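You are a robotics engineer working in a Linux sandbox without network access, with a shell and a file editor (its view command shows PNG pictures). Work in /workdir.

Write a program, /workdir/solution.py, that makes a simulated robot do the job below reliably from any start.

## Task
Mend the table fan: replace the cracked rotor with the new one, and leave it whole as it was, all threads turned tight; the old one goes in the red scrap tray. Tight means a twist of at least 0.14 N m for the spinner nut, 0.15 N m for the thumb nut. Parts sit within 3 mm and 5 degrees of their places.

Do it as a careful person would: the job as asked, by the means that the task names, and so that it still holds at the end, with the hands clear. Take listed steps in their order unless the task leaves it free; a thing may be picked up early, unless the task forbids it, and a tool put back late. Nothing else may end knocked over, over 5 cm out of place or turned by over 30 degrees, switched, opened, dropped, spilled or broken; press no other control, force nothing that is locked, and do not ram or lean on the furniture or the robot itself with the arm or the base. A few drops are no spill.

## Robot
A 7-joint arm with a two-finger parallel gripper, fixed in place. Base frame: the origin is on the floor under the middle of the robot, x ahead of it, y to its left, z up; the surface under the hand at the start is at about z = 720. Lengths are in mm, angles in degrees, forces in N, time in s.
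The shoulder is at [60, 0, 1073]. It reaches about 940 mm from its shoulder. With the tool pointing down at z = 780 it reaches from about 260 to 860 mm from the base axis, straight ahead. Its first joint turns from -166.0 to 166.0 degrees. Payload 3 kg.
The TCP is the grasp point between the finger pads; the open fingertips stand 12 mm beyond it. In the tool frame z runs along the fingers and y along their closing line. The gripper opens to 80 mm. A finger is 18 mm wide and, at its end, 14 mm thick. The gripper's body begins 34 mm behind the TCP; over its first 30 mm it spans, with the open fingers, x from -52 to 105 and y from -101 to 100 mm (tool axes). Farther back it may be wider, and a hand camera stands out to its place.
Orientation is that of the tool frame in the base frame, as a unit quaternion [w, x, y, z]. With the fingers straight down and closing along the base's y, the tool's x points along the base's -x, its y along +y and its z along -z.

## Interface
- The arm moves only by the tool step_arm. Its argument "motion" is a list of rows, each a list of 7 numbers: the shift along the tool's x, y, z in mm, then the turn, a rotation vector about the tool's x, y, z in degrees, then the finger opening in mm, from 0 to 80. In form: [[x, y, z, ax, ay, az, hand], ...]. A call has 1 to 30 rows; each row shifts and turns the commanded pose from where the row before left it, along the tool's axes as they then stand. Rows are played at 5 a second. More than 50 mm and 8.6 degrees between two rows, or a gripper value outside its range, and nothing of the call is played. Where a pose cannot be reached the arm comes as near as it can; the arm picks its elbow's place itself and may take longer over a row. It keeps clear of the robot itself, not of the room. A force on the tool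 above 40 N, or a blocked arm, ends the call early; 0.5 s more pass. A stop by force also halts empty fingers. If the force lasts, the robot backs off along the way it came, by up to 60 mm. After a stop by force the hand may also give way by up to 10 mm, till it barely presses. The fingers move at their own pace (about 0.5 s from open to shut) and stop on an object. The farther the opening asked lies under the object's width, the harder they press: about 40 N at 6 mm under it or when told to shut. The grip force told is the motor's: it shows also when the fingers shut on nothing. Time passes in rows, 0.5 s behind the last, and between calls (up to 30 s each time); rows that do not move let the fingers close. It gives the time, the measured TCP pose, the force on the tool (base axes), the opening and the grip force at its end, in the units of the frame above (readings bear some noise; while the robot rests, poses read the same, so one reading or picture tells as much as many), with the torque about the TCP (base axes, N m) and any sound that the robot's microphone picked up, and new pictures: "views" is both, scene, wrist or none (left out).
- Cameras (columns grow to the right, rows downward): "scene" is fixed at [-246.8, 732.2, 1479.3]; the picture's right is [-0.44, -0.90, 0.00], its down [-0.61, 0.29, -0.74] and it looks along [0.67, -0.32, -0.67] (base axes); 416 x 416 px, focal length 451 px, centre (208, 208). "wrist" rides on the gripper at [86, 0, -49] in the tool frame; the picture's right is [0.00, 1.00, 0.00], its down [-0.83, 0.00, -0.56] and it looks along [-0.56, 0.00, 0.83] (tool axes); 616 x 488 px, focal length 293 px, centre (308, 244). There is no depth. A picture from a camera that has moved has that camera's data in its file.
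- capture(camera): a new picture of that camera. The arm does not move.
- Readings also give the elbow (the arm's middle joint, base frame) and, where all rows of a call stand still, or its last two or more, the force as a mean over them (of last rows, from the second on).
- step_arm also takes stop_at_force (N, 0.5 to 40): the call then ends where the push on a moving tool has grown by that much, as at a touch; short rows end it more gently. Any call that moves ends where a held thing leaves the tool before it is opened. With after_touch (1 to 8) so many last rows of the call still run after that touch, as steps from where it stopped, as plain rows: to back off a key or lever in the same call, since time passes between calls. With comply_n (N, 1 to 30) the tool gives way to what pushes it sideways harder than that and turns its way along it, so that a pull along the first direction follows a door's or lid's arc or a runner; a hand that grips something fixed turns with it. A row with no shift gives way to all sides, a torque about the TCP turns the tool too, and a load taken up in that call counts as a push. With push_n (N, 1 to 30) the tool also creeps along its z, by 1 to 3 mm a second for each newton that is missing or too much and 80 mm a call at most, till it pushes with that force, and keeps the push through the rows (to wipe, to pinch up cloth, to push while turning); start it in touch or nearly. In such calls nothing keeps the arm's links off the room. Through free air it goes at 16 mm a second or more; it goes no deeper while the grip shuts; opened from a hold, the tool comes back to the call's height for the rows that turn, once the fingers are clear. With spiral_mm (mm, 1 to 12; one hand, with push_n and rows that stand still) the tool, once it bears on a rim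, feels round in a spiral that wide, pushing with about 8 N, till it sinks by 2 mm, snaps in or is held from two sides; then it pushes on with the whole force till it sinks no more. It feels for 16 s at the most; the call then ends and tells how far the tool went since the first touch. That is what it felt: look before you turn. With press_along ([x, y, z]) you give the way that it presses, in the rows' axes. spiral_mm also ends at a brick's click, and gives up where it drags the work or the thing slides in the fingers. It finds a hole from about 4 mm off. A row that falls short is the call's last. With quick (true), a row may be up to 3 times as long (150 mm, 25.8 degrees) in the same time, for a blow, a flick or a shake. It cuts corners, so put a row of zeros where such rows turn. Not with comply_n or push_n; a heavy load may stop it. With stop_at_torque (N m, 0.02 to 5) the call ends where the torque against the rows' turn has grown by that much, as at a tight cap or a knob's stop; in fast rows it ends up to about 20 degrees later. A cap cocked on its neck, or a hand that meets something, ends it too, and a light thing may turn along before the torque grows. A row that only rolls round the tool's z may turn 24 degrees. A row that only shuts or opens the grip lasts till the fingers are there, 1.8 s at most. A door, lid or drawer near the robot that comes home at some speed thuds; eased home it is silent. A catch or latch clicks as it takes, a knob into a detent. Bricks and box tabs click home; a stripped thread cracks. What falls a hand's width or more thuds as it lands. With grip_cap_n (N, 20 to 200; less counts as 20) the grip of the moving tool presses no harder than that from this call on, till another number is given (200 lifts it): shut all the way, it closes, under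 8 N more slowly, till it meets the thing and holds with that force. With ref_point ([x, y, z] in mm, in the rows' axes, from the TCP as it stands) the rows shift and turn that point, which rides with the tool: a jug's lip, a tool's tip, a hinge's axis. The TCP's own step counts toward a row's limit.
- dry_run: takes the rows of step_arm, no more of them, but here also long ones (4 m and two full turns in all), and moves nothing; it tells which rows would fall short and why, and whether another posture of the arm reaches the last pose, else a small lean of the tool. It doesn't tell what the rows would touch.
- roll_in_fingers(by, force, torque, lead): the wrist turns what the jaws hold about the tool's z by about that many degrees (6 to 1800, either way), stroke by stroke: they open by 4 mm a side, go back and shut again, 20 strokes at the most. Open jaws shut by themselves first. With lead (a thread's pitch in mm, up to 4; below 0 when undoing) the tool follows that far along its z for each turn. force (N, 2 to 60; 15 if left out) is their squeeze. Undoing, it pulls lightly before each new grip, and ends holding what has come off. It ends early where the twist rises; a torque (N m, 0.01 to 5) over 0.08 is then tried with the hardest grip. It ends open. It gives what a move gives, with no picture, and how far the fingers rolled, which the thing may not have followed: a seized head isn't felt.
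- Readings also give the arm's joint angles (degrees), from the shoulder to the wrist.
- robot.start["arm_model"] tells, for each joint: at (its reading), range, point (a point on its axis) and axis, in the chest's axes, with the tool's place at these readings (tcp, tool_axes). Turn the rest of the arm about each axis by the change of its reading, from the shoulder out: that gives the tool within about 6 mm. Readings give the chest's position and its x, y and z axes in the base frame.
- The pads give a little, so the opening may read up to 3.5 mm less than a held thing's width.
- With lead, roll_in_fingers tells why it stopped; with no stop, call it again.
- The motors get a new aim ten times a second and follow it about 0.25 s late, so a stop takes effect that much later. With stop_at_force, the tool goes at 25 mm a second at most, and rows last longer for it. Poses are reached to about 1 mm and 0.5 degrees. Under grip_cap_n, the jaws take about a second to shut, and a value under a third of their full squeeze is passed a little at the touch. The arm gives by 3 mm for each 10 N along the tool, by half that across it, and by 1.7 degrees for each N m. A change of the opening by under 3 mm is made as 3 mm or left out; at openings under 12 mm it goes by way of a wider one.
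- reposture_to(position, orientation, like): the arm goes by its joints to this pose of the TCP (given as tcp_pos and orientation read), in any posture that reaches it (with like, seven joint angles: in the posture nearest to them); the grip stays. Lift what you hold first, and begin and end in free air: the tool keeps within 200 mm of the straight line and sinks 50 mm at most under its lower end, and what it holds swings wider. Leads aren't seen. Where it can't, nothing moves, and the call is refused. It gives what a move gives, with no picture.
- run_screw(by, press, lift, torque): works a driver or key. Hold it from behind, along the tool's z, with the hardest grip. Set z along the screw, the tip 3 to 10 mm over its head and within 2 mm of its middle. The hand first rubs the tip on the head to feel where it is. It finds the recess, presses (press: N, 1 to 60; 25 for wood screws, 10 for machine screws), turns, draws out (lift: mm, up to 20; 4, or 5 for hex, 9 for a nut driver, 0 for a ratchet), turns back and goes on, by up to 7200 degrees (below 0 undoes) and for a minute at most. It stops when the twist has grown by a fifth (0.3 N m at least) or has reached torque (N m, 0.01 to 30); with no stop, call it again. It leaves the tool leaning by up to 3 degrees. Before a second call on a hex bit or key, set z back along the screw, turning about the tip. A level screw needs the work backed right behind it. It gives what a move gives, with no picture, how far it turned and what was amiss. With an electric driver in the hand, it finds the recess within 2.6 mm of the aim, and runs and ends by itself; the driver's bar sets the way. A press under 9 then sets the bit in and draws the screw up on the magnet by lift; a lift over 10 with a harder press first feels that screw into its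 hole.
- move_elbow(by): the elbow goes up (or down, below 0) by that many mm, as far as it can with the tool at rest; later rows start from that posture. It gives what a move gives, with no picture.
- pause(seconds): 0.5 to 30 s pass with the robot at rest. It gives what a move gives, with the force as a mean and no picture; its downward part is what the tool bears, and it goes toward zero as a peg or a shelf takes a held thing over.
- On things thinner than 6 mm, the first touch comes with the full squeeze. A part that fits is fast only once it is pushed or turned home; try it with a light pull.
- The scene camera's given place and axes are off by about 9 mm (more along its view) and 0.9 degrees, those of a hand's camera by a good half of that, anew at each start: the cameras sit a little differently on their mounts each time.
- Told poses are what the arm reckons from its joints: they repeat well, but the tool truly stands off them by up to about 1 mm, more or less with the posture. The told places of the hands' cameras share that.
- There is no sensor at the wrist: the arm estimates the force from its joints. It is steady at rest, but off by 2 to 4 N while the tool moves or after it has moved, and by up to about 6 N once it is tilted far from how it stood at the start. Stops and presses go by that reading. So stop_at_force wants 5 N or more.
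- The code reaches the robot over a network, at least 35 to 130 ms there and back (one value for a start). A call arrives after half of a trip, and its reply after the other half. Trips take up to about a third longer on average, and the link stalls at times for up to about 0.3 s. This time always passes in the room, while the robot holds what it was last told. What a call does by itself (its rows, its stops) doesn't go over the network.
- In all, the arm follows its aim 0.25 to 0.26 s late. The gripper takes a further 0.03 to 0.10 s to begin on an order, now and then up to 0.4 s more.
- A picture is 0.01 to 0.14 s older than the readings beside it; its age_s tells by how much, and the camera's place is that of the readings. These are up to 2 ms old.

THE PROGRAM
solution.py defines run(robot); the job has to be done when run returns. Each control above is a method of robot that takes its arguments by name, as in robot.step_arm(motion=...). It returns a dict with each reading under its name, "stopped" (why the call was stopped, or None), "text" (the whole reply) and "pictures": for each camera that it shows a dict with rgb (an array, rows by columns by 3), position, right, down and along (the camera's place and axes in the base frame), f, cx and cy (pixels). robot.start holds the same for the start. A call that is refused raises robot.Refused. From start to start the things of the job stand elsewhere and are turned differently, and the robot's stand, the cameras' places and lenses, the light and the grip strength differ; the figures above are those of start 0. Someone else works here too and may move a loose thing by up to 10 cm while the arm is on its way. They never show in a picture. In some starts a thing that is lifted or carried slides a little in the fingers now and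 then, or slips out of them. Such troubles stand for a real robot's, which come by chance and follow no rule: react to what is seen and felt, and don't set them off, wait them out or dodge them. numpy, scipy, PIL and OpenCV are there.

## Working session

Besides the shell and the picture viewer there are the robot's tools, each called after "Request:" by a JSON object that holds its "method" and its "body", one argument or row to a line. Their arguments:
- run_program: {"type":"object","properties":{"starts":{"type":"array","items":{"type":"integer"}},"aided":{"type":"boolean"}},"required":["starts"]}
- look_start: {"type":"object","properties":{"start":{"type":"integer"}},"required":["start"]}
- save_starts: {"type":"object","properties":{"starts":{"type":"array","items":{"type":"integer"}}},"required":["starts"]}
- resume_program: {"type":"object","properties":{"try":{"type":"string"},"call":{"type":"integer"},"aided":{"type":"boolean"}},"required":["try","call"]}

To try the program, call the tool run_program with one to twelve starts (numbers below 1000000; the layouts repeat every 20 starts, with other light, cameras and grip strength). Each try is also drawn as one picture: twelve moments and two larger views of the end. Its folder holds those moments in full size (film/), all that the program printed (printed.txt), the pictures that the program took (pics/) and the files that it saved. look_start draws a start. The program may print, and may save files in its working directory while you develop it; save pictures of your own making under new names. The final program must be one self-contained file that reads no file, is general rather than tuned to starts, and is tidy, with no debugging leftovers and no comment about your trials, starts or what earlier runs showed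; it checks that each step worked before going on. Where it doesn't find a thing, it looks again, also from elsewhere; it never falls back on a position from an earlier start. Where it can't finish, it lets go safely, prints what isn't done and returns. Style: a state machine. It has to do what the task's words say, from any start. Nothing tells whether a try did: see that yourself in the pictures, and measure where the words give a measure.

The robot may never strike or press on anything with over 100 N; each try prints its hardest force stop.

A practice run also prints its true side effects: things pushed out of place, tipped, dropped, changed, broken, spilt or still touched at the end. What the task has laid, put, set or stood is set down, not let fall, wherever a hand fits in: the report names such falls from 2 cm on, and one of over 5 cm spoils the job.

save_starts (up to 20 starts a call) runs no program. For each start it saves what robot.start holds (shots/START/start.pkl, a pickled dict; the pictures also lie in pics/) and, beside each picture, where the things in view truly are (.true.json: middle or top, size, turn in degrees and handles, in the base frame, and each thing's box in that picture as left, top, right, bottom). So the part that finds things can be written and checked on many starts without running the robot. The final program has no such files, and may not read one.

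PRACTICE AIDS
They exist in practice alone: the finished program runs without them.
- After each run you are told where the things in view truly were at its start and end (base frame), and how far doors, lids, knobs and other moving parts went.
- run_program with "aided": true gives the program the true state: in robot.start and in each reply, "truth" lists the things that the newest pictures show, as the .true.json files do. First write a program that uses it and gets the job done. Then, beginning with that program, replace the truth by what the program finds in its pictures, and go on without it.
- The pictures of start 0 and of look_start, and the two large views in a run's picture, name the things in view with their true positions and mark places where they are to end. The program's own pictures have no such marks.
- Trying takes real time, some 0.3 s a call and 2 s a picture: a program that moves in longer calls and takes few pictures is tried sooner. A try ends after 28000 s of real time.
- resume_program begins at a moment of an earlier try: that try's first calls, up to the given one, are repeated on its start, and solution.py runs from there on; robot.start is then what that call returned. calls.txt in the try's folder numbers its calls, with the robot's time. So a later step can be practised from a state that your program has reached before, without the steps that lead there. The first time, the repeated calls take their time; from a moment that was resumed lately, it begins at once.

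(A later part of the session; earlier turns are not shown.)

```bash
cd /workdir && cat src/b_arm.py src/c_table.py
```

```text
# ----------------------------------------------------------------------- arm

def mid_roll(place):
    """The hand's yaw over a place when the wrist is in the middle of its travel."""
    return bearing(place) + 45.0


def leaning(pose):
    """The pose, leant back toward the robot where it is too far to be reached upright."""
    lean = max(0.0, (apart(pose, SHOULDER) - EASY_REACH - 15) / 3.6)
    return pose + np.r_[0, 0, 0, lean * np.cross(radial(bearing(pose)), UP)[:2], 0]


def still(opening):
    return [[0, 0, 0, 0, 0, 0, opening]]


def roll(angle, opening, sink=0.0, step=24.0):
    """Rows that roll the hand, clockwise from above for a positive angle."""
    count = int(np.ceil(abs(angle) / step))
    return [[0, 0, sink / count, 0, 0, angle / count, opening]] * count


class Arm:
    """The robot, moved by poses of its hand."""

    def __init__(self, robot):
        self.robot = robot
        self.mount = ORIGIN
        self.opening = 80.0
        self.carried_width = None
        self.read(robot.start)

    def read(self, reply):
        w, x, y, z = reply["orientation"]
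        place = np.array(reply["tcp_pos"], float)
        axes = Rotation.from_quat([x, y, z, w]).as_matrix() @ FLIP
        self.pose = pose_of(place, axes, bearing(place) - reply["joint angles"][6])
        self.width, self.stopped = reply["gripper_width"], reply["stopped"]
        self.twist = reply["wrist_torque"][2]
        if self.carried_width and abs(self.width - self.carried_width) > 5:
            self.carried_width = None
            raise Slipped("the part has slipped out of the fingers")

    def play(self, rows, **options):
        """Play rows; tells whether all of them ran."""
        rows = np.array(rows, float).tolist()
        self.opening = rows[-1][6]
        for first in range(0, len(rows), 30):
            self.reply = self.robot.step_arm(motion=rows[first:first + 30], **options)
            self.read(self.reply)
            if self.stopped:
                return False
        return True

    def look(self):
        self.play(still(self.opening), views="wrist")
        return View(self.reply["pictures"]["wrist"], self.pose, self.width, self.mount)

    def grip(self, opening):
        self.carried_width = None
        if not self.play(still(opening)):
            self.play(still(opening))

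    def move(self, target, step=45.0, **options):
        way = target - self.pose
        count = int(np.ceil(max(np.linalg.norm(way[:3]) / step, np.linalg.norm(way[3:]) / 8, 1)))
        poses = np.linspace(self.pose, target, count + 1)
        rows = []
        for here, there in zip(poses, poses[1:]):
            tool = axes_of(here) @ FLIP
            swing = Rotation.from_matrix(tool.T @ axes_of(there) @ FLIP).as_rotvec(degrees=True)
            rows.append(np.r_[(there - here)[:3] @ tool, swing, self.opening])
        return self.play(rows, **options)

    def go(self, target):
        """Move through free air."""
        if not self.move(target):
            self.play(still(self.opening))
            raise Trouble(f"the arm did not get there ({self.stopped})")

    def feel(self, target, step=2.0, force=6.0):
        """Move slowly, till a touch; tells whether the way was free."""
        return self.move(target, step, stop_at_force=force)

    def rise(self, z):
        if self.pose[2] < z - 3:
            self.go(raised(self.pose, z - self.pose[2]))

    def travel(self, target, z):
        """Up to the height z, across, and down to the target."""
        z = max(z, target[2])
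        if apart(target, self.pose) > 15 or abs(target[5] - self.pose[5]) > 10:
            self.rise(z)
            self.go(raised(target, z - target[2]))
        if np.linalg.norm(target - self.pose) > 2:
            self.go(target)


# --------------------------------------------------------------------- table

CELL = 5.0
GRID = np.arange(-900.0, 901.0, CELL)
CELLS = np.dstack(np.meshgrid(GRID, GRID)) + SHOULDER
HAND_PRINT = np.array([[x, y, 0] for x in (-52, 0, 52) for y in (-101, -50, 0, 50, 101)]
                      + [[-105, y, 0] for y in (-50, 0, 50)], float)
FINGER_PRINT = np.array([[x, y, 0] for x in (-10, 10) for y in (-45, 45)], float)
LEAN_PRINT = np.array([[x, y, 0] for x in range(-150, 301, 75) for y in (-100, 0, 100)], float)


def distance_to(mask):
    return CELL * cv2.distanceTransform((~mask).astype(np.uint8), cv2.DIST_L2, 5)


def without_specks(mask, size):
    return cv2.morphologyEx(mask.astype(np.uint8), cv2.MORPH_OPEN, np.ones((size, size), np.uint8)) > 0


def to_tray(tray):
    inside = abs((CELLS - tray[:2]) @ turn(tray[5])[:2, :2])
    return np.linalg.norm(np.maximum(inside - TRAY_SIDE / 2, 0), axis=-1)


def bare_table(views, fan):
    """Cells that some view shows from above as smooth and coloured like the table round the fan."""
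    z = fan[2] - RIM_HEIGHT
    shades, smooth = [], []
    for view in views:
        colours, seen = view.from_above(*(SHOULDER[:, None] + GRID), z)
        shades.append(colours @ np.array([[1, -1, 0], [0, 1, -1], [0.03, 0.04, 0.03]]).T)
        rough = cv2.morphologyEx(colours.mean(-1), cv2.MORPH_GRADIENT, np.ones((3, 3), np.uint8))
        smooth.append(seen & (rough < 0.1) & (apart(CELLS, view.eye) < 1.4 * (view.eye[2] - z)))
    shades, smooth = np.array(shades), np.array(smooth)
    round_fan = abs(apart(CELLS, fan) - 165) < 25
    like = np.linalg.norm(shades - np.median(shades[smooth & round_fan], 0), axis=-1) < 0.12
    bare = np.any([without_specks(patch, 3) for patch in like & smooth], 0)
    _, labels = cv2.connectedComponents(without_specks(bare, 5).astype(np.uint8), connectivity=4)
    return (labels > 0) & (np.bincount(labels.ravel())[labels] > 400)


def least_under(distances, pose, points):
    cells = (points_of(pose, points)[:, :2] - CELLS[0, 0]) / CELL
    return map_coordinates(distances, cells.T[::-1], order=1, mode="nearest").min()


class Table:
    """A map of the table's top, as distances to its edge and to the things on it."""

    def __init__(self, views, fan, tray, rotor):
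        bare = bare_table(views, fan)
        top = np.zeros(bare.shape, np.uint8)
        cv2.fillConvexPoly(top, cv2.convexHull(cv2.findNonZero(bare.astype(np.uint8))), 1)
        known = (apart(CELLS, fan) < FAN_RADIUS + 40) | (apart(CELLS, rotor) < 120) | (to_tray(tray) < 45)
        self.to_edge = distance_to(top == 0)
        self.to_unknown = distance_to(without_specks((self.to_edge > 20) & ~bare & ~known, 7))
        self.mark(fan, tray, [])

    def mark(self, fan, tray, discs):
        """Note where the known things stand now. What is unknown counts as tall."""
        self.fan = fan
        self.to_fan = apart(CELLS, fan) - FAN_RADIUS
        self.to_tall = np.minimum(self.to_unknown, self.to_fan)
        self.to_any = np.min([self.to_tall, to_tray(tray)]
                             + [apart(CELLS, place) - radius for place, radius in discs], 0)

    def spot(self, radius, seat):
        """A place near the fan and the robot, with room for a part of this radius and the hand.

        The way there from the part's seat should cross the fan as little as it can.
        """
        way, inward = unit(CELLS - seat[:2]), (self.fan - seat)[:2]
        over_fan = way @ inward + np.sqrt((way @ inward) ** 2 - inward @ inward + FAN_RADIUS ** 2)
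        reach = apart(CELLS, SHOULDER)
        room = np.min([self.to_tall - 85, self.to_any - max(radius, 40), self.to_edge - 35 - radius / 5,
                       EASY_REACH + 10 - reach, reach - 320], 0)
        if room.max() < -10:
            raise Trouble("there is no room on the table")
        merit = (40 * np.minimum(room, 12) + 10 * np.minimum(room, 30) + 3 * np.minimum(self.to_tall, 150)
                 - self.to_fan - reach / 2 - 2 * over_fan)
        return CELLS[np.unravel_index(merit.argmax(), merit.shape)]

    def gap(self, place, yaw, low_print=FINGER_PRINT, tall_print=HAND_PRINT):
        """How far, at this pose of the hand, tall_print keeps off tall things and low_print off all."""
        hand = upright(place, 0, yaw)
        return min(least_under(self.to_tall, hand, tall_print), least_under(self.to_any, hand, low_print))

    def hand_yaw(self, place, liked, low_print=FINGER_PRINT):
        """A yaw near the liked one at which the hand has room."""
        middle = mid_roll(place)
        return max([np.clip(liked, middle - 120, middle + 120), *(middle + np.arange(-120, 121, 10))],
                   key=lambda yaw: min(self.gap(place, yaw, low_print), 25) - abs(yaw - liked) / 20)

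    def roomier_yaw(self, place, yaw, tall_print=HAND_PRINT):
        """This yaw or the opposite one, as far as the wrist can roll."""
        middle = mid_roll(place)
        yaws = [each for each in nearest(yaw, middle, 180) + np.array([0, -180, 180]) if abs(each - middle) < 150]
        return max(yaws, key=lambda each: self.gap(place, each, tall_print=tall_print))

    def lookouts(self, place):
        """Places from which the whole table is seen, beginning with this one."""
        grid = ((self.to_edge > 30) & (apart(CELLS, SHOULDER) < EASY_REACH + 80))[::30, ::30]
        return [place[:2]] + sorted(CELLS[::30, ::30][grid], key=lambda cell: apart(cell, place))
```

```bash
cd /workdir && sed -n 350,530p src/d_job.py
```

```text
        self.close_on(part)
        self.ease_to(raised(first, 14), raised(last, 14))
        self.arm.feel(raised(last, -1), 1.5)
        self.arm.grip(part.width + 12)

    # ----------------------------------------------------------------- states

    def survey(self):
        """Find the fan, calibrate the camera on it, and map the table."""
        first = bearing(self.arm.pose)
        way = 1 if first < 45 else -1
        for offset in (0, 40, -40, 80, -80):
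            direction = first + way * offset
            fan = self.closed_fan_in(self.look_out(direction), SHOULDER + 580 * radial(direction)[:2], 280)
            if fan is not None:
                break
        else:
            raise Trouble("the fan is not in sight")
        views = self.calibrate_on(fan)
        self.arm.rise(self.rim_z + 145)
        wide = []
        for offsets in ((32, 0, -32), (-60, -16, 16, 60)):
            wide += [self.look_out(bearing(self.fan) + offset) for offset in offsets]
            self.tray, self.new_rotor.pose = (self.clearest(wide, look) for look in (TRAY_LOOK, NEW_ROTOR_LOOK))
            if self.tray is not None and self.new_rotor.pose is not None:
                break
        else:
            raise Trouble("the tray or the new rotor is not in sight")
        self.table = Table(views + wide, self.fan, self.tray, self.new_rotor.pose)
        self.setbacks = 0
        return State.CHOOSE

    def closed_fan_in(self, view, near, span):
        """The closed fan's pose, or None. To a camera off its place the fan seems higher or lower."""
        for off in (0, 7, -7, 14, -14, 21, -21):
            found = find(view, GRILLE_LOOK, near, self.rim_z + off, span, loose=8, studs=seated_nuts_outline)
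            if found:
                return found[0]
        return None

    def calibrate_on(self, fan):
        views, grilles = [], []
        for ahead, aside, height, rolled in CALIBRATION_VIEWS:
            yaw = mid_roll(fan) + rolled
            self.arm.go(upright(fan[:3] + turn(yaw) @ [ahead, aside, 0], self.rim_z + height, yaw))
            view = self.arm.look()
            seen = self.closed_fan_in(view, fan, 40)
            if seen is None:
                continue
            seen[5] = nearest(seen[5], fan[5] if views else bearing(fan), 15 if len(views) > 1 else 120)
            views.append(view)
            self.arm.mount, fan, error = calibrate(views, grilles + [seen])
            grilles = [fit(v, grille_outline, fan, (10, 10, 6, 2, 2, 2), reaches=(4, 2))[0] for v in views]
        if len(views) < 4 or error > 0.6 or support(views[0], seated_nuts_outline, fan) < 0.4:
            self.arm.mount = ORIGIN
            raise Trouble("the views of the fan do not agree")
        self.fan, self.rim_z = fan, fan[2]
        return views

    def clearest(self, views, look):
        """The pose of a thing on the table, from the view that shows most of it, or None."""
        def seen(view, pose):
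            edges = Edges(view, look.outline, pose, 2)
            return edges.support(pose) ** 3 * len(edges.weight)

        found = [(view, pose) for view in views for pose in find(view, look, self.fan, self.table_z, 480, 0.7)]
        return max(found, key=lambda f: seen(*f))[1] if found else None

    def choose(self):
        """The next step, from where the errand's part is now."""
        if self.table is None:
            return State.SURVEY
        if self.errands and self.errands[0][1] is (Place.TABLE if self.part.place is Place.ASTRAY else self.part.place):
            self.errands.pop(0)
        if len(self.errands) < self.errands_left:
            self.errands_left, self.setbacks = len(self.errands), 0
        if self.fan_lost or self.tray_lost:
            if not self.arm.carried_width or self.part.thread:
                return State.FIND_FAN if self.fan_lost else State.FIND_TRAY
            if self.errands[0][1] is not Place.TABLE:       # a wide part in the hand blocks the view
                self.errands.insert(0, (self.part, Place.TABLE))
        if not self.errands:
            return State.INSPECT
        part, goal = self.errands[0]
        if part.place is Place.UNKNOWN:
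            return State.SEARCH
        if part.place is Place.ASTRAY:
            return State.RESCUE
        if part.place is Place.HAND:
            return State.PUT_ON if goal is Place.FAN else State.SET_DOWN
        if part.thread and part.place in (Place.FAN, Place.THREAD):
            return State.SCREW_ON if goal is Place.FAN else State.UNSCREW
        return State.PICK_UP

    def unscrew(self):
        """Undo a nut till it rises no more, the spinner up to its last stroke."""
        part, thread = self.part, self.part.thread
        if part.place is Place.FAN:
            self.wrench(part, -1)
        else:
            self.straddle(part, thread.travel + part.grip + 2, 0)
        rises = [self.rise_on_thread(part)]
        while len(rises) < 2 or not thread.travel - 1.5 < rises[-1] < rises[-2] + 0.3:
            if part is self.spinner and rises[-1] > thread.travel - 0.5:
                break
            if len(rises) > 4 and rises[-1] < rises[-5] + 0.8:
                part.place = Place.FAN if rises[-1] < 1 else Place.THREAD
                raise Trouble(f"the {part.name} does not come up")
            self.spin(part, -1, rises[-1])
            rises.append(self.rise_on_thread(part))
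        part.place, part.pose = Place.LOOSE, self.seat(part, thread.travel)
        return State.PICK_UP

    def pick_up(self):
        part, arm = self.part, self.arm
        source = part.place
        on_fan = source in (Place.FAN, Place.LOOSE)
        if part is self.grille and not on_fan:
            self.find_fan()     # the held grille will hide the studs
        if not on_fan:
            self.reach_onto_table(part)
        elif part.thread:
            self.reach_onto_thread(part)
        else:
            self.reach_onto_fan(part)
        self.close_on(part)
        guess = relative(arm.pose, part.pose) * [1, 0, 1, 1, 1, 1]
        spread = (0.8, 0.3, 0.5, 0, 0, 0) if part.thread else (3, 1, 3, 2, 2, 3)
        view = arm.look()
        pose, share = fit(view, part.look.outline, guess, spread, view.hand, (12, 6, 3, 2))
        self.held = pose if share > 0.45 else guess
        arm.carried_width, part.place = arm.width, Place.HAND
        if on_fan:
            self.lift_off(part)
        else:
            self.lift_from_table(part)
        arm.rise(self.cruise_z)
        self.look()
        return State.CHOOSE

    def reach_onto_thread(self, part):
        """A free spinner may topple, so it is not let go after its last stroke."""
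        thread = part.thread
        if part is self.spinner:
            self.straddle(part, thread.travel + part.grip, -thread.stroke / 2)
            self.arm.play(still(0) + roll(-thread.stroke, 0, -thread.lead), stop_at_torque=0.25)
            part.pose = self.seat(part, thread.travel + thread.lead)
        else:
            self.straddle(part, thread.travel + part.grip, 0)
            part.pose = self.seat(part, thread.travel)

    def reach_onto_fan(self, part):
        view = self.hover(part, self.yaw_on_fan(part), part.width + 16)
        if part.place is Place.FAN:
            part.pose = self.seat(part)
        if part.look.period:
            found = find(view, part.look, part.pose, part.pose[2], 10, loose=3)
            if not found:
                raise Trouble(f"the {part.name} is not seen on the shaft")
            part.pose = found[0]
        if not self.arm.feel(upright(part.pose, part.pose[2] + part.grip, self.arm.pose[5]), 5, 10):
            raise Trouble(f"the fingers met something beside the {part.name}")
        self.follow(part)

    def reach_onto_table(self, part):
        def grip_pose(height):
            return leaning(upright(part.pose, part.pose[2] + height, yaw))

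        arm = self.arm
        self.mark_table(part)
        far = apart(part.pose, SHOULDER) > EASY_REACH + 25
        yaw = bearing(part.pose) if far else self.table.hand_yaw(part.pose, part.hand_yaw)
        arm.rise(self.cruise_z)
        arm.opening = part.width + 18
        arm.travel(grip_pose(self.cruise_z - part.pose[2]), self.cruise_z)
        views = [self.follow(part)]
        arm.go(grip_pose(70))
        views.append(self.follow(part))
        if not arm.feel(grip_pose(part.grip), 5, 10):
            raise Trouble(f"the fingers met something beside the {part.name}")
        views.append(self.follow(part))
```

```bash
cd /workdir && cat dev/hook.py dev/drop.py dev/drop2.py dev/q3.py dev/r.py dev/rep.sh; ls dev; nproc
```

```text
# ---- dev hook
import pickle as _pk, time as _time, traceback as _tb
np.set_printoptions(suppress=True, precision=1, linewidth=250, floatmode='fixed')
_L = open('log.txt', 'w'); _T0 = _time.time(); _J = [None]; _N = [0]; _PIC = [0]
def _log(*a): print(*a, file=_L, flush=True)
_NAMES = {'grille': 'front grille'}
def _truth(reply, name, near):
    T = [t for t in reply.get('truth') or [] if t['name'] == _NAMES.get(name, name)]
    if not T: return ''
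    t = min(T, key=lambda t: apart(t['centre'], near)); c = t.get('handles', [t['centre']])[0]
    return f"T({c[0]:.0f} {c[1]:.0f} b{t['foot_top_z'][0]:.0f} y{t['yaw']:.0f} t{t['tilt']})"
_play = Arm.play
def _hplay(self, rows, **kw):
    try: return _play(self, rows, **kw)
    finally:
        r = getattr(self, 'reply', None); J = _J[0]; _N[0] += (len(rows) + 29) // 30
        if r is not None:
            tr = _truth(r, J.part.name, self.pose) if J.errands else ''
            snd = [l for l in r['text'].split('\n') if 'sound' in l or 'heard' in l]
            if 'views' in kw:
                _PIC[0] += 1
                _pk.dump(dict(pic={k: v for k, v in r['pictures']['wrist'].items() if k != 'rgb'}, hand=self.pose, width=self.width, mount=self.mount, truth=r.get('truth'), fan=J.fan, held=J.held if self.carried_width else None), open(f'v{_PIC[0]:03d}.pkl', 'wb'))
            _log(f"  #{_N[0]} {r['time_s']:.0f}s", f"LOOK{_PIC[0]}" if 'views' in kw else f"{len(rows)}r{'/'.join(k.split('_')[-1][0] for k in kw)}", self.pose, 'F', np.array(r['wrist_force']), f"Tz{self.twist} w{self.width} ff{r['finger_force']}", tr, ('STOP ' + self.stopped[:75]) if self.stopped else '', *snd)
Arm.play = _hplay
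_fit = fit
def fit(view, outline, guess, spread, frame=ORIGIN, reaches=(8, 4, 2)):
    import sys
    p, q = _fit(view, outline, guess, spread, frame, reaches); f = sys._getframe(1)
    while f.f_code.co_name.startswith('<'): f = f.f_back
    if f.f_code.co_name not in ('refine', 'calibrate_on'): _log(f"      fit {f.f_code.co_name} {getattr(outline, '__name__', '')[:-8]}", p, f"{q:.2f}")
    return p, q
_find = find
def find(view, look, *a, **k):
    r = _find(view, look, *a, **k); _log('      find', look.cue, [(p, round(float(support(view, look.outline, p)), 2)) for p in r[:3]]); return r
def _wrap(name):
    f = getattr(Job, name)
    def g(self, *a, **k):
        _J[0] = self
        if name.upper() in State.__members__: _log(f"{name.upper()} #{_N[0]} rt{_time.time() - _T0:.0f}", *((self.part.name, self.part.place.name, '>', self.errands[0][1].name) if self.errands else ()))
        try: r = f(self, *a, **k)
        except Trouble as e:
            if name.upper() in State.__members__: _log(f"!! {name}: {type(e).__name__} {e}"); print(f"#{_N[0]} {name}: {e}")
            raise
        except Exception: _log('!! ' + _tb.format_exc()); raise
        if name in ('wrench', 'rise_on_thread'): _log(f"    = {name} {r:.2f}")
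        if name == 'calibrate_on': _log('    = mount', self.arm.mount, self.fan)
        return r
    setattr(Job, name, g)
for _n in [s.name.lower() for s in State if s is not State.DONE] + ['wrench', 'rise_on_thread', 'calibrate_on']: _wrap(_n)
MOST_SETBACKS = 4

# ---- fault injection (practice only)
_rng = np.random.default_rng()
_dropped = []
_lift_off = Job.lift_off
def _drop_lift(self, part):
    if not part.thread or part in _dropped: return _lift_off(self, part)
    _dropped.append(part); arm = self.arm
    h = _rng.uniform(8, 50); start = arm.pose
    arm.feel(raised(start, 5), 1.5, 7)
    arm.feel(raised(start, min(h, 15)), 5, 10)
    if h > 15: arm.go(raised(start, h))
    arm.carried_width = None
    arm.play(still(part.width + 3) * 2 + [[0, 0, -25, 0, 0, 0, part.width + 3]] + still(0))
    arm.look()
    T = [t for t in arm.reply.get('truth') or [] if t['name'] == part.name]
    seat = self.seat(part)
    T = sorted(T, key=lambda t: apart(t['centre'], seat))[:1]
    print('DROP', part.name, f'h{h:.0f}', [(np.round(relative(seat, np.r_[t.get('handles', [t['centre']])[0][:2], t['foot_top_z'][0], 0, 0, 0])[:3]), t['tilt']) for t in T])
    raise Slipped('injected')
Job.lift_off = _drop_lift
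_choose = Job.choose
def _end_choose(self):
    s = _choose(self)
    return State.DONE if self.errands and self.part is self.old_rotor else s
Job.choose = _end_choose
MOST_SETBACKS = 2

# ---- experiment (practice only): where do nuts land that leave the fingers on the way; how far can the hand lean
_rng = np.random.default_rng()
def _rows(arm, target, step=45.0):
    got = []
    play, arm.play = arm.play, lambda rows, **k: got.extend(rows)
    arm.move(target, step); del arm.play
    return np.array(got)
def _nuts(arm): return [t for t in arm.reply.get('truth') or [] if t['name'] == 'thumb nut']
def _set_down(self):
    part, arm = self.part, self.arm
    spot, yaw = self.spot_on_table(part)
    home = arm.pose.copy(); over = self.hand_for(raised(spot, self.cruise_z + self.held[2] - spot[2]), yaw)
    back = _rng.random() < 0.5
    if back: arm.go(over)
    rows = _rows(arm, home if back else over)
    k = _rng.integers(0, len(rows)); rows[k:, 6] = part.width + 4
    a, b = (over, home) if back else (home, over)
    at = a + (b - a) * min(1, (k + 0.0) / len(rows))
    arm.carried_width = None
    arm.play(rows); arm.opening = 60.0
    self.arm.robot.pause(seconds=1.0)
    arm.play(still(60.0), views='scene') if False else None
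    known = [self.seat(n) for n in self.nuts if n.place is Place.FAN] + [n.pose for n in self.nuts if n.place is Place.TABLE]
    t = None
    for near, h in ((at, 100), (b, 100), (a, 100), (at, 250)):
        self.look_down_on(near, self.cruise_z + h)
        T = [t for t in _nuts(arm) if all(apart(t['centre'], q) > 6 for q in known)]
        if T: t = T[0]; break
    if t:
        c = np.array(t['centre'], float); n0 = _PIC[0] + 1
        for aside in (0, 60, -60):
            self.look_down_on(c + aside * radial(bearing(c) + 90), self.cruise_z + (60 if c[2] > 800 else 0))
        print('DROP', 'back' if back else 'off', f'row {k}/{len(rows)} r_at {apart(at, self.fan):.0f} -> r {apart(c, self.fan):.0f} z {c[2]:.0f} tilt {t["tilt"]} moved {apart(c, at):.0f} pics {n0}')
        part.pose = upright(c, c[2] - 8)
    else:
        print('DROP', 'back' if back else 'off', f'row {k}/{len(rows)} r_at {apart(at, self.fan):.0f} LOST'); part.pose = upright(at, 720)
    part.place = Place.TABLE
    return State.CHOOSE
Job.set_down = _set_down
def _lean(place, z, yaw, lean): return np.r_[place[:2], z, lean * radial(yaw + 90)[:2], yaw]
def _lean_test(self):
    arm = self.arm
    self.mark_table(None)
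    spot = upright(self.table.spot(115), self.table_z)
    prints = np.array([[x, y, 0] for x in (-150, -75, 0, 75, 150, 225, 300) for y in (-100, 0, 100)], float)
    yaw = self.table.hand_yaw(spot, bearing(spot) + 90, prints)
    print('SPOT reach', round(apart(spot, SHOULDER)), 'yaw-bearing', round(yaw - bearing(spot)), 'to_any', least_under(self.table.to_any, spot, np.zeros((1, 3))).round(), 'tall gap', least_under(self.table.to_tall, upright(spot, 0, yaw), prints).round())
    arm.opening = 30.0
    arm.travel(upright(spot, self.table_z + 70, yaw), self.cruise_z)
    out = []
    for lean in (0, -20, -26, -32, 0, 45, 52, 60):
        ok = arm.feel(_lean(spot, self.table_z + 55, yaw, lean), 5, 15)
        if not ok: out.append(f'{lean}: STOP {arm.stopped[:60]}'); break
        if lean or not out:
            arm.feel(_lean(spot, self.table_z + 5, yaw, lean), 2, 6); arm.play(still(30.0))
            out.append(f'{lean}: z{arm.pose[2] - self.table_z:.1f} ({(arm.stopped or "")[:0]}tip {12 * np.cos(np.radians(lean)) + 9 * abs(np.sin(np.radians(lean))):.1f})')
            arm.feel(_lean(spot, self.table_z + 55, yaw, lean), 5, 30)
    print('LEAN', '; '.join(out))
    arm.feel(_lean(spot, self.table_z + 80, yaw, 0), 5, 15)
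    with open('dry.txt', 'w') as f:
        b = bearing(spot)
        for reach in (340, 420, 500, 600, 700, 760):
            for dy in (-90, -45, 0, 45, 90, 135, 165):
                p = SHOULDER + reach * radial(b)[:2]; y = b + dy; rows = []; here = arm.pose
                for there in (_lean(p, self.table_z + 80, y, 0), _lean(p, self.table_z + 18, y, 0), _lean(p, self.table_z + 18, y, -22), _lean(p, self.table_z + 18, y, 0), _lean(p, self.table_z + 18, y, 50)):
                    n = int(max(1, abs(there[5] - here[5]) // 60 + 1))
                    poses = np.linspace(here, there, n + 1)
                    for h, t in zip(poses, poses[1:]):
                        tool = axes_of(h) @ FLIP
                        rows.append(np.r_[(t - h)[:3] @ tool, Rotation.from_matrix(tool.T @ axes_of(t) @ FLIP).as_rotvec(degrees=True), 30].tolist())
                    here = there
                try: r = arm.robot.dry_run(motion=rows)['text']
                except Exception as e: r = 'EXC ' + str(e)
                print(reach, dy, len(rows), r[:260].replace('\n', ' | '), file=f)
    arm.rise(self.cruise_z)
_choose = Job.choose
def _end_choose(self):
    s = _choose(self)
    if self.errands and self.part is self.grille:
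        try: _lean_test(self)
        except Trouble as e: print('lean test', e)
        return State.DONE
    return s
Job.choose = _end_choose
MOST_SETBACKS = 2
from r import *
import lib, os, re, sys
runs=sorted({int(r.split('start')[1])%20:r for r in sorted(os.listdir('/workdir/runs')) if r[:3] in ('010','011','012','014') and r!='012_start206'}.items())
print([k for k,_ in runs])
class Rb: start=dict(orientation=[0,0,1,0],tcp_pos=[300,300,1000],gripper_width=80,stopped=None,wrist_torque=[0,0,0],**{'joint angles':[0]*7})
out={}
for k,run in runs:
    n=1
    while load(run,n).d['fan'] is None: n+=1
    m=n
    while load(run,m).hand[2]>1100: m+=1
    last=load(run,n); views=[load(run,i) for i in range(n-5,m)]
    for v in views: v.remount(last.d['mount']); v.mask_fingers()
    J=Job(Rb); J.fan=last.d['fan']; J.rim_z=J.fan[2]
    J.tray,J.new_rotor.pose=(J.clearest(views[5:],l) for l in (TRAY_LOOK,NEW_ROTOR_LOOK))
    J.table=Table(views,J.fan,J.tray,J.new_rotor.pose)
    out[k]=(J.fan,J.tray,J.new_rotor.pose,J.table)
pickle.dump(out,open('/workdir/tmp/tables.pkl','wb'))
import sys, glob, pickle, numpy as np, cv2
sys.path.insert(0,'/workdir/tmp')
from lib import *
from PIL import Image
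np.set_printoptions(suppress=True, precision=1, linewidth=250, floatmode='fixed')
def load(run, n, mask=True):
    d=pickle.load(open(f'/workdir/runs/{run}/v{n:03d}.pkl','rb'))
    f=sorted(glob.glob(f'/workdir/runs/{run}/pics/*_wrist.png'), key=lambda s:int(s.split('/')[-1].split('_')[0]))[n]
    pic=dict(d['pic']); pic['rgb']=np.array(Image.open(f).convert('RGB'))
    v=View(pic,d['hand'],d['width'],d['mount']); v.rgb=pic['rgb']; v.d=d; v.file=f
    return v
def maskrotor(v):
    for hull in ROTOR_HULLS: v.mask(compose(v.hand, v.d['held']), hull)
def tr(v,name,near=None):
    T=[t for t in v.d['truth'] or [] if t['name']==name]
    if not T: return None
    return min(T,key=lambda t: apart(t['centre'], v.hand if near is None else near))
def draw(v, items, s=2, box=None, showmask=True):
    im=v.rgb.copy()
    if showmask: im[v.clear==0]=(im[v.clear==0]*0.6+np.array([60,0,60])*0.4).astype(np.uint8)
    im=cv2.resize(im,None,fx=s,fy=s,interpolation=cv2.INTER_CUBIC)
    for outline,pose in items:
        e=Edges(v,outline,pose,2)
        ok=(e.weight>0.3)&(abs(e.misses(pose))<1.5)
        for p,o in zip(v.project(points_of(pose,e.points)),ok):
            cv2.circle(im,tuple(int(round(x)) for x in (p+0.5)*s-0.5),max(1,s//2),(0,255,0) if o else (255,0,0),-1)
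    if box: im=im[box[1]*s:box[3]*s, box[0]*s:box[2]*s]
    return im
def save(ims, cols=2, name='/workdir/tmp/m.png'):
    h=max(i.shape[0] for i in ims); w=max(i.shape[1] for i in ims)
    rows=(len(ims)+cols-1)//cols
    M=np.zeros((rows*h,cols*w,3),np.uint8)
    for k,i in enumerate(ims): M[k//cols*h:k//cols*h+i.shape[0], k%cols*w:k%cols*w+i.shape[1]]=i
    Image.fromarray(M).save(name)
#!/bin/bash
for d in runs/$1_start*; do s=${d##*start}; echo -n "$s: "; awk '/^[A-Z_]+ #/{ if(st!="" && w!="") printf("%s[%d: %s %s r%s] ", st, n, a, b, r); st=($1=="TIGHTEN")?substr($4,1,2):""; w=""; n=0} /= wrench/{w=$3; n++; a=b; b=$3} /= rise_on/{r=$3} END{printf ""}' $d/log.txt; echo " spirals $(grep -c 'rn/m' $d/log.txt) $(grep '^!!' $d/log.txt | cut -c4-60 | tr '\n' ';')$(grep -o 'heard.*' $d/log.txt | tr '\n' ';')"; done
echo "lowest supports:"; for k in "follow_fan grille" "follow_fan housing" "follow nut" "follow spinner" "follow grille" "follow  " "pick_up nut" "pick_up spinner" "pick_up grille" "pick_up  " "lift_off grille" "lift_off housing" "set_down tray" "find_stud stud"; do echo "$k: $(grep -h "fit $k" runs/$1_start*/log.txt | awk '{print $NF}' | sort -n | head -6 | tr '\n' ' ')"; done
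ba.py
drift.py
drop.py
drop2.py
e1.py
e2.py
e3.py
e4.py
e5.py
e6.py
g1.py
g2.py
g3.py
geo.py
hook.py
k1.py
k2.py
k3.py
k4.py
k5.py
k6.py
m1.py
m2.py
m3.py
mock.py
mont.py
q1.py
q2.py
q3.py
r.py
rep.sh
s1.py
sub.py
t1.py
t2.py
t3.py
t4.py
u1.py
u2.py
u3.py
u4.py
u5.py
u6.py
u7.py
v0.py
w1.py
w2.py
w3.py
w4.py
w5.py
w6.py
w7.py
w8.py
w9.py
x1.py
x2.py
xlib.py
y1.py
y2.py
z1.py
z2.py
2
```

```bash
cd /workdir && sed -n 325,354p src/d_job.py; cat dev/mock.py | head -80; cat runs/014_start*/printed.txt | head -80
```

```text
        self.arm.go(upright(self.arm.pose, self.cruise_z, self.arm.pose[5]))

    def close_on(self, part, play=3.5):
        self.arm.grip(0)
        if abs(self.arm.width - part.width) > play:
            raise Trouble(f"the fingers did not close on the {part.name}")

    def examine(self, part):
        """Measure a stray part from close by, from two sides; gives its tilt."""
        views = []
        for rolled in (-45, 45):
            yaw = self.table.hand_yaw(part.pose, mid_roll(part.pose) + rolled)
            self.arm.travel(upright(part.pose, self.table_z + 65, yaw), self.cruise_z)
            views.append(self.look())
        pose, share, tilt = attitude(views, part.look, upright(part.pose, self.table_z))
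        if share < 0.6:
            part.place = Place.UNKNOWN
            raise Trouble(f"the {part.name} is not seen where it was")
        part.pose = pose
        return tilt

    def tip_up(self, part, leans):
        """Take the part between the fingers at one lean, and set it down at the other."""
        first, last = (self.stooped(self.arm.pose, self.arm.pose[5], lean) for lean in leans)
        self.ease_to(first)
        self.close_on(part)
        self.ease_to(raised(first, 14), raised(last, 14))
        self.arm.feel(raised(last, -1), 1.5)
        self.arm.grip(part.width + 12)

import sys,pickle,random; sys.path.insert(0,'tmp'); sys.path.insert(0,'dev')
import lib; from lib import *
import m1
def make(s,slip=0.,seed=0,mover=0.):
    rnd=random.Random(seed)
    V,fan=m1.load(s); _,_,tray,rot=pickle.load(open('tmp/tables.pkl','rb'))[s]
    table=Table(V,fan,tray,rot); fan=upright(fan,855,45.)
    class O:
        def __init__(s,look,pose,w,top,pitch=0,travel=0,seat=None): s.look,s.pose,s.w,s.top,s.pitch,s.travel,s.seat=look,pose,w,top,pitch,travel,seat; s.rise=0 if pitch else None; s.tw=.2
    seats=[compose(fan,upright(114*radial(a),4.5)) for a in (0.,120.,240.)]
    W=[O(NUT_LOOK,p.copy(),21,15,1,6,p) for p in seats]+[O(GRILLE_LOOK,fan.copy(),42,40),O(SPINNER_LOOK,raised(fan,-9),31,19,1.25,7.4,raised(fan,-9)),O(OLD_ROTOR_LOOK,raised(fan,-47),42,38),O(NEW_ROTOR_LOOK,upright(rot,720),42,38)]
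    fixed=[O(HOUSING_LOOK,fan,0,0),O(TRAY_LOOK,upright(tray,720,tray[5]),0,0)]
    def floor(o):
        if o.look is NUT_LOOK:
            for p in seats:
                if apart(p,o.pose)<2: return p[2]+6,p
        elif apart(o.pose,fan)<2: return {GRILLE_LOOK:855,SPINNER_LOOK:853.4}.get(o.look,808),raised(fan,-9)
        return (724 if apart(o.pose,tray)<100 else 720),None
    class R:
        class Refused(Exception): pass
        def __init__(s): s.p=upright([360,330],1060,0); s.o=80; s.h=None; s.t=0; s.n=0; s.tz=0; s.start=s.rep(None)
        def rep(s,st):
            q=Rotation.from_matrix(axes_of(s.p)@FLIP).as_quat(); j=bearing(s.p)-s.p[5]
            assert -205<j<115,('roll',j); assert apart(s.p,SHOULDER)<800+3.6*tilt_of(s.p),('reach',s.p)
            return dict(tcp_pos=s.p[:3].copy(),orientation=[q[3],*q[:3]],gripper_width=s.h.w if s.h else s.o,stopped=st,wrist_torque=[0,0,s.tz],pictures={'wrist':None},**{'joint angles':[0]*6+[j]})
        def drop(s):
            o=s.h; s.h=None; s.tz=0
            if o.rise is None:
                z,p=floor(o); o.pose=upright(o.pose,z,o.pose[5])
                if o.pitch and p is not None: o.rise=o.travel; o.seat=p; o.pose[:2]=p[:2]
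        def step_arm(s,motion,stop_at_force=None,stop_at_torque=None,**k):
            assert 1<=len(motion)<=30; s.t+=.6; s.n+=1
            for r in motion:
                r=np.array(r); pure=not r[[0,1,3,4]].any(); s.t+=.2+.4*(r[6]!=s.o)
                assert np.linalg.norm(r[:3])<=50 and np.linalg.norm(r[3:6])<=(24 if pure else 8.6) and 0<=r[6]<=80,r
                s.o=r[6]
                if s.h and s.o>s.h.w: s.drop()
                if not s.h:
                    for o in W:
                        if s.o<o.w and apart(o.pose,s.p)<5+tilt_of(s.p) and -5<s.p[2]-o.pose[2]-o.top<10: s.h=o; s.rel=relative(s.p,o.pose)
                T=axes_of(s.p)@FLIP; p=pose_of(s.p[:3]+T@r[:3],T@Rotation.from_rotvec(r[3:6],degrees=True).as_matrix()@FLIP,s.p[5]); o=s.h
                if o and o.pitch and o.rise is None and floor(o)[1] is not None and o.pose[2]<floor(o)[0]+.1 and p[5]<s.p[5]-10: o.rise=o.travel; o.seat=floor(o)[1]
                if o and o.rise is not None and not(o.rise>=o.travel and p[2]>s.p[2]+1):
                    if p[2]>s.p[2]+1: return s.rep('force')
                    o.rise=np.clip(o.rise-o.pitch*(s.p[5]-p[5])/360,0,o.travel); o.pose=raised(o.seat,o.rise); s.tz=.3*(o.rise==0 and p[5]<s.p[5]); s.p=p; s.rel=relative(p,o.pose)
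                    if s.tz and stop_at_torque: return s.rep('torque')
                    continue
                s.p=p
                if o:
                    o.rise=None; o.pose=compose(p,s.rel); z,_=floor(o)
                    if o.pose[2]<z: assert stop_at_force; s.p=raised(p,z-o.pose[2]); o.pose=compose(s.p,s.rel); return s.rep('force')
                    if rnd.random()<slip and apart(o.pose,fan)>200: s.drop(); return s.rep('left')
                elif rnd.random()<mover:
                    for o in W:
                        if o.pose[2]<721 and apart(o.pose,p)<20 and p[2]>o.pose[2]+o.top+15: o.pose[:2]+=[rnd.uniform(-60,60),rnd.uniform(-60,60)]
            return s.rep(None)
    class Vw:
        def __init__(s,pic,hand,w,m): s.hand=hand
        def mask(s,*a): pass
    def ffit(view,outline,guess,spread,frame=ORIGIN,reaches=None):
        if outline is stud_outline: return guess,.9
        g=compose(frame,guess); o=min([o for o in W+fixed if o.look.outline is outline],key=lambda o:np.linalg.norm((o.pose-g)[:3]))
        if np.linalg.norm((o.pose-g)[:3])>12: return guess,.1
        p=relative(frame,o.pose); p[5]=nearest(p[5],guess[5],120) if spread[5] else guess[5]; return p,.9
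    def ffind(view,look,near,z,span,least=0,**k): return [o.pose.copy() for o in W+fixed if o.look is look and apart(o.pose,near)<span*1.2 and abs(o.pose[2]-z)<6]
    lib.View=Vw; lib.triangulate=lambda v,o,g:g; lib.fit=ffit; lib.find=ffind; lib.scan=ffind; lib.refine=lambda v,l,r,**k:(r,.9); lib.support=lambda *a:.9; lib.calibrate=lambda v,g:(ORIGIN,fan.copy(),.1); lib.Table=lambda *a:table
    lib.Job.clearest=lambda s,v,look:ffind(None,look,fan,720,500)[0]
    r=R(); j=lib.Job(r); tr=[]
    ob=j.back_off
    def bo(): tr.append(str(j.trouble)); return ob()
    j.back_off=bo; j.run(); print(s,f'{r.t:.0f}s',r.n,'calls',[o.rise for o in W if o.pitch],tr)
if __name__=='__main__':
    for s in (2,16,8,1): make(s)
    for k in range(4): make(3,.03,k,.1)
DROP off row 2/4 r_at 198 -> r 217 z 728 tilt 0 moved 19 pics 25
DROP off row 5/9 r_at 142 -> r 166 z 728 tilt 0 moved 27 pics 43
DROP back row 6/9 r_at 99 -> r 273 z 731 tilt 90 moved 185 pics 61
SPOT reach 710 yaw-bearing 145 to_any 147.0 tall gap 268.0
LEAN 0: z12.1 (tip 12.0); -20: z14.4 (tip 14.4); -26: z14.6 (tip 14.7); -32: z45.7 (tip 14.9); 45: z14.5 (tip 14.8); 52: z14.2 (tip 14.5); 60: z22.1 (tip 13.8)
DROP back row 3/6 r_at 172 -> r 163 z 728 tilt 0 moved 11 pics 25
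DROP back row 1/8 r_at 203 -> r 171 z 728 tilt 0 moved 31 pics 43
DROP off row 1/8 r_at 86 -> r 251 z 731 tilt 58 moved 187 pics 61
SPOT reach 755 yaw-bearing 90 to_any 140.0 tall gap 6.0
LEAN 0: z12.3 (tip 12.0); -20: z14.8 (tip 14.4); -26: z15.3 (tip 14.7); -32: z15.2 (tip 14.9); 45: z15.0 (tip 14.8); 52: z14.6 (tip 14.5); 60: z22.3 (tip 13.8)
DROP off row 3/8 r_at 89 -> r 472 z 11 tilt 90 moved 410 pics 25
DROP back row 0/4 r_at 279 -> r 278 z 728 tilt 0 moved 2 pics 43
DROP off row 1/10 r_at 95 -> r 174 z 731 tilt 90 moved 115 pics 61
SPOT reach 704 yaw-bearing 115 to_any 146.0 tall gap 229.0
LEAN 0: z12.7 (tip 12.0); -20: z15.0 (tip 14.4); -26: z15.2 (tip 14.7); -32: z15.5 (tip 14.9); 45: z15.2 (tip 14.8); 52: z14.8 (tip 14.5); 60: z22.9 (tip 13.8)
DROP back row 6/8 r_at 76 -> r 1157 z 11 tilt 90 moved 1203 pics 25
DROP off row 3/4 r_at 239 -> r 272 z 728 tilt 0 moved 34 pics 43
DROP back row 6/9 r_at 114 -> r 190 z 731 tilt 90 moved 220 pics 61
SPOT reach 655 yaw-bearing 115 to_any 147.0 tall gap 165.0
LEAN 0: z12.0 (tip 12.0); -20: z14.5 (tip 14.4); -26: z14.6 (tip 14.7); -32: z14.8 (tip 14.9); 45: z14.7 (tip 14.8); 52: z14.2 (tip 14.5); 60: z22.4 (tip 13.8)
DROP off row 3/5 r_at 193 -> r 214 z 728 tilt 0 moved 25 pics 25
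DROP off row 10/12 r_at 193 -> r 855 z 11 tilt 90 moved 1026 pics 43
DROP back row 6/8 r_at 73 -> r 161 z 731 tilt 90 moved 91 pics 61
SPOT reach 749 yaw-bearing 90 to_any 142.0 tall gap 0.0
LEAN 0: z11.7 (tip 12.0); -20: z14.3 (tip 14.4); -26: z14.4 (tip 14.7); -32: z14.6 (tip 14.9); 45: z26.1 (tip 14.8); 52: z44.9 (tip 14.5); 60: STOP stopped in row 1: the arm was blocked; the commanded pose is
DROP off row 0/4 r_at 114 -> r 1246 z 11 tilt 90 moved 1136 pics 25
DROP back row 3/8 r_at 157 -> r 131 z 728 tilt 0 moved 28 pics 43
DROP back row 1/8 r_at 237 -> r 216 z 728 tilt 0 moved 23 pics 61
SPOT reach 606 yaw-bearing 145 to_any 147.0 tall gap 219.0
LEAN 0: z12.5 (tip 12.0); -20: z14.8 (tip 14.4); -26: z15.0 (tip 14.7); -32: z15.0 (tip 14.9); 45: z15.0 (tip 14.8); 52: z14.4 (tip 14.5); 60: z22.6 (tip 13.8)
DROP off row 3/4 r_at 217 -> r 245 z 728 tilt 0 moved 28 pics 26
DROP back row 5/10 r_at 66 -> r 64 z 882 tilt 45 moved 7 pics 44
DROP off row 2/6 r_at 122 -> r 134 z 728 tilt 0 moved 22 pics 62
SPOT reach 745 yaw-bearing 35 to_any 121.0 tall gap 228.0
LEAN 0: z11.9 (tip 12.0); -20: z14.4 (tip 14.4); -26: z14.6 (tip 14.7); -32: z14.6 (tip 14.9); 45: z41.4 (tip 14.8); 52: z37.1 (tip 14.5); 60: z34.3 (tip 13.8)
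DROP off row 2/4 r_at 198 -> r 225 z 728 tilt 0 moved 27 pics 26
DROP back row 7/9 r_at 77 -> r 1103 z 11 tilt 90 moved 1030 pics 44
DROP back row 7/10 r_at 87 -> r 478 z 731 tilt 90 moved 392 pics 62
SPOT reach 676 yaw-bearing 155 to_any 147.0 tall gap 151.0
LEAN 0: z12.3 (tip 12.0); -20: z14.6 (tip 14.4); -26: z15.1 (tip 14.7); -32: z15.3 (tip 14.9); 45: z15.0 (tip 14.8); 52: z14.5 (tip 14.5); 60: z22.4 (tip 13.8)
DROP back row 1/4 r_at 241 -> r 200 z 728 tilt 0 moved 41 pics 25
DROP back row 1/8 r_at 239 -> r 197 z 728 tilt 0 moved 46 pics 43
DROP back row 3/8 r_at 162 -> r 145 z 728 tilt 0 moved 20 pics 62
SPOT reach 745 yaw-bearing 145 to_any 148.0 tall gap 169.0
LEAN 0: z12.6 (tip 12.0); -20: z40.5 (tip 14.4); -26: z35.9 (tip 14.7); -32: z33.7 (tip 14.9); 45: z15.3 (tip 14.8); 52: z14.8 (tip 14.5); 60: z22.8 (tip 13.8)
DROP back row 7/8 r_at 85 -> r 313 z 11 tilt 90 moved 313 pics 26
DROP off row 1/4 r_at 156 -> r 188 z 728 tilt 0 moved 33 pics 44
DROP back row 2/8 r_at 198 -> r 174 z 728 tilt 0 moved 27 pics 62
SPOT reach 696 yaw-bearing 125 to_any 145.0 tall gap 169.0
LEAN 0: z11.9 (tip 12.0); -20: z14.1 (tip 14.4); -26: z14.5 (tip 14.7); -32: z15.0 (tip 14.9); 45: z14.8 (tip 14.8); 52: z14.3 (tip 14.5); 60: z22.2 (tip 13.8)
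DROP off row 2/8 r_at 78 -> r 89 z 871 tilt 56 moved 15 pics 25
DROP off row 1/3 r_at 158 -> r 184 z 728 tilt 0 moved 26 pics 43
DROP off row 5/8 r_at 150 -> r 192 z 731 tilt 90 moved 43 pics 61
SPOT reach 562 yaw-bearing 45 to_any 144.0 tall gap 74.0
LEAN 0: z12.0 (tip 12.0); -20: z14.1 (tip 14.4); -26: z14.6 (tip 14.7); -32: z14.7 (tip 14.9); 45: z14.5 (tip 14.8); 52: z13.9 (tip 14.5); 60: z21.9 (tip 13.8)
DROP off row 12/19 r_at 194 -> r 199 z 728 tilt 0 moved 5 pics 25
DROP back row 7/8 r_at 86 -> r 96 z 869 tilt 0 moved 20 pics 43
DROP back row 0/8 r_at 276 -> r 252 z 728 tilt 0 moved 25 pics 61
SPOT reach 671 yaw-bearing 35 to_any 141.0 tall gap 223.0
LEAN 0: z12.0 (tip 12.0); -20: z14.4 (tip 14.4); -26: z14.5 (tip 14.7); -32: z14.8 (tip 14.9); 45: z49.5 (tip 14.8); 52: z44.5 (tip 14.5); 60: z32.2 (tip 13.8)
```

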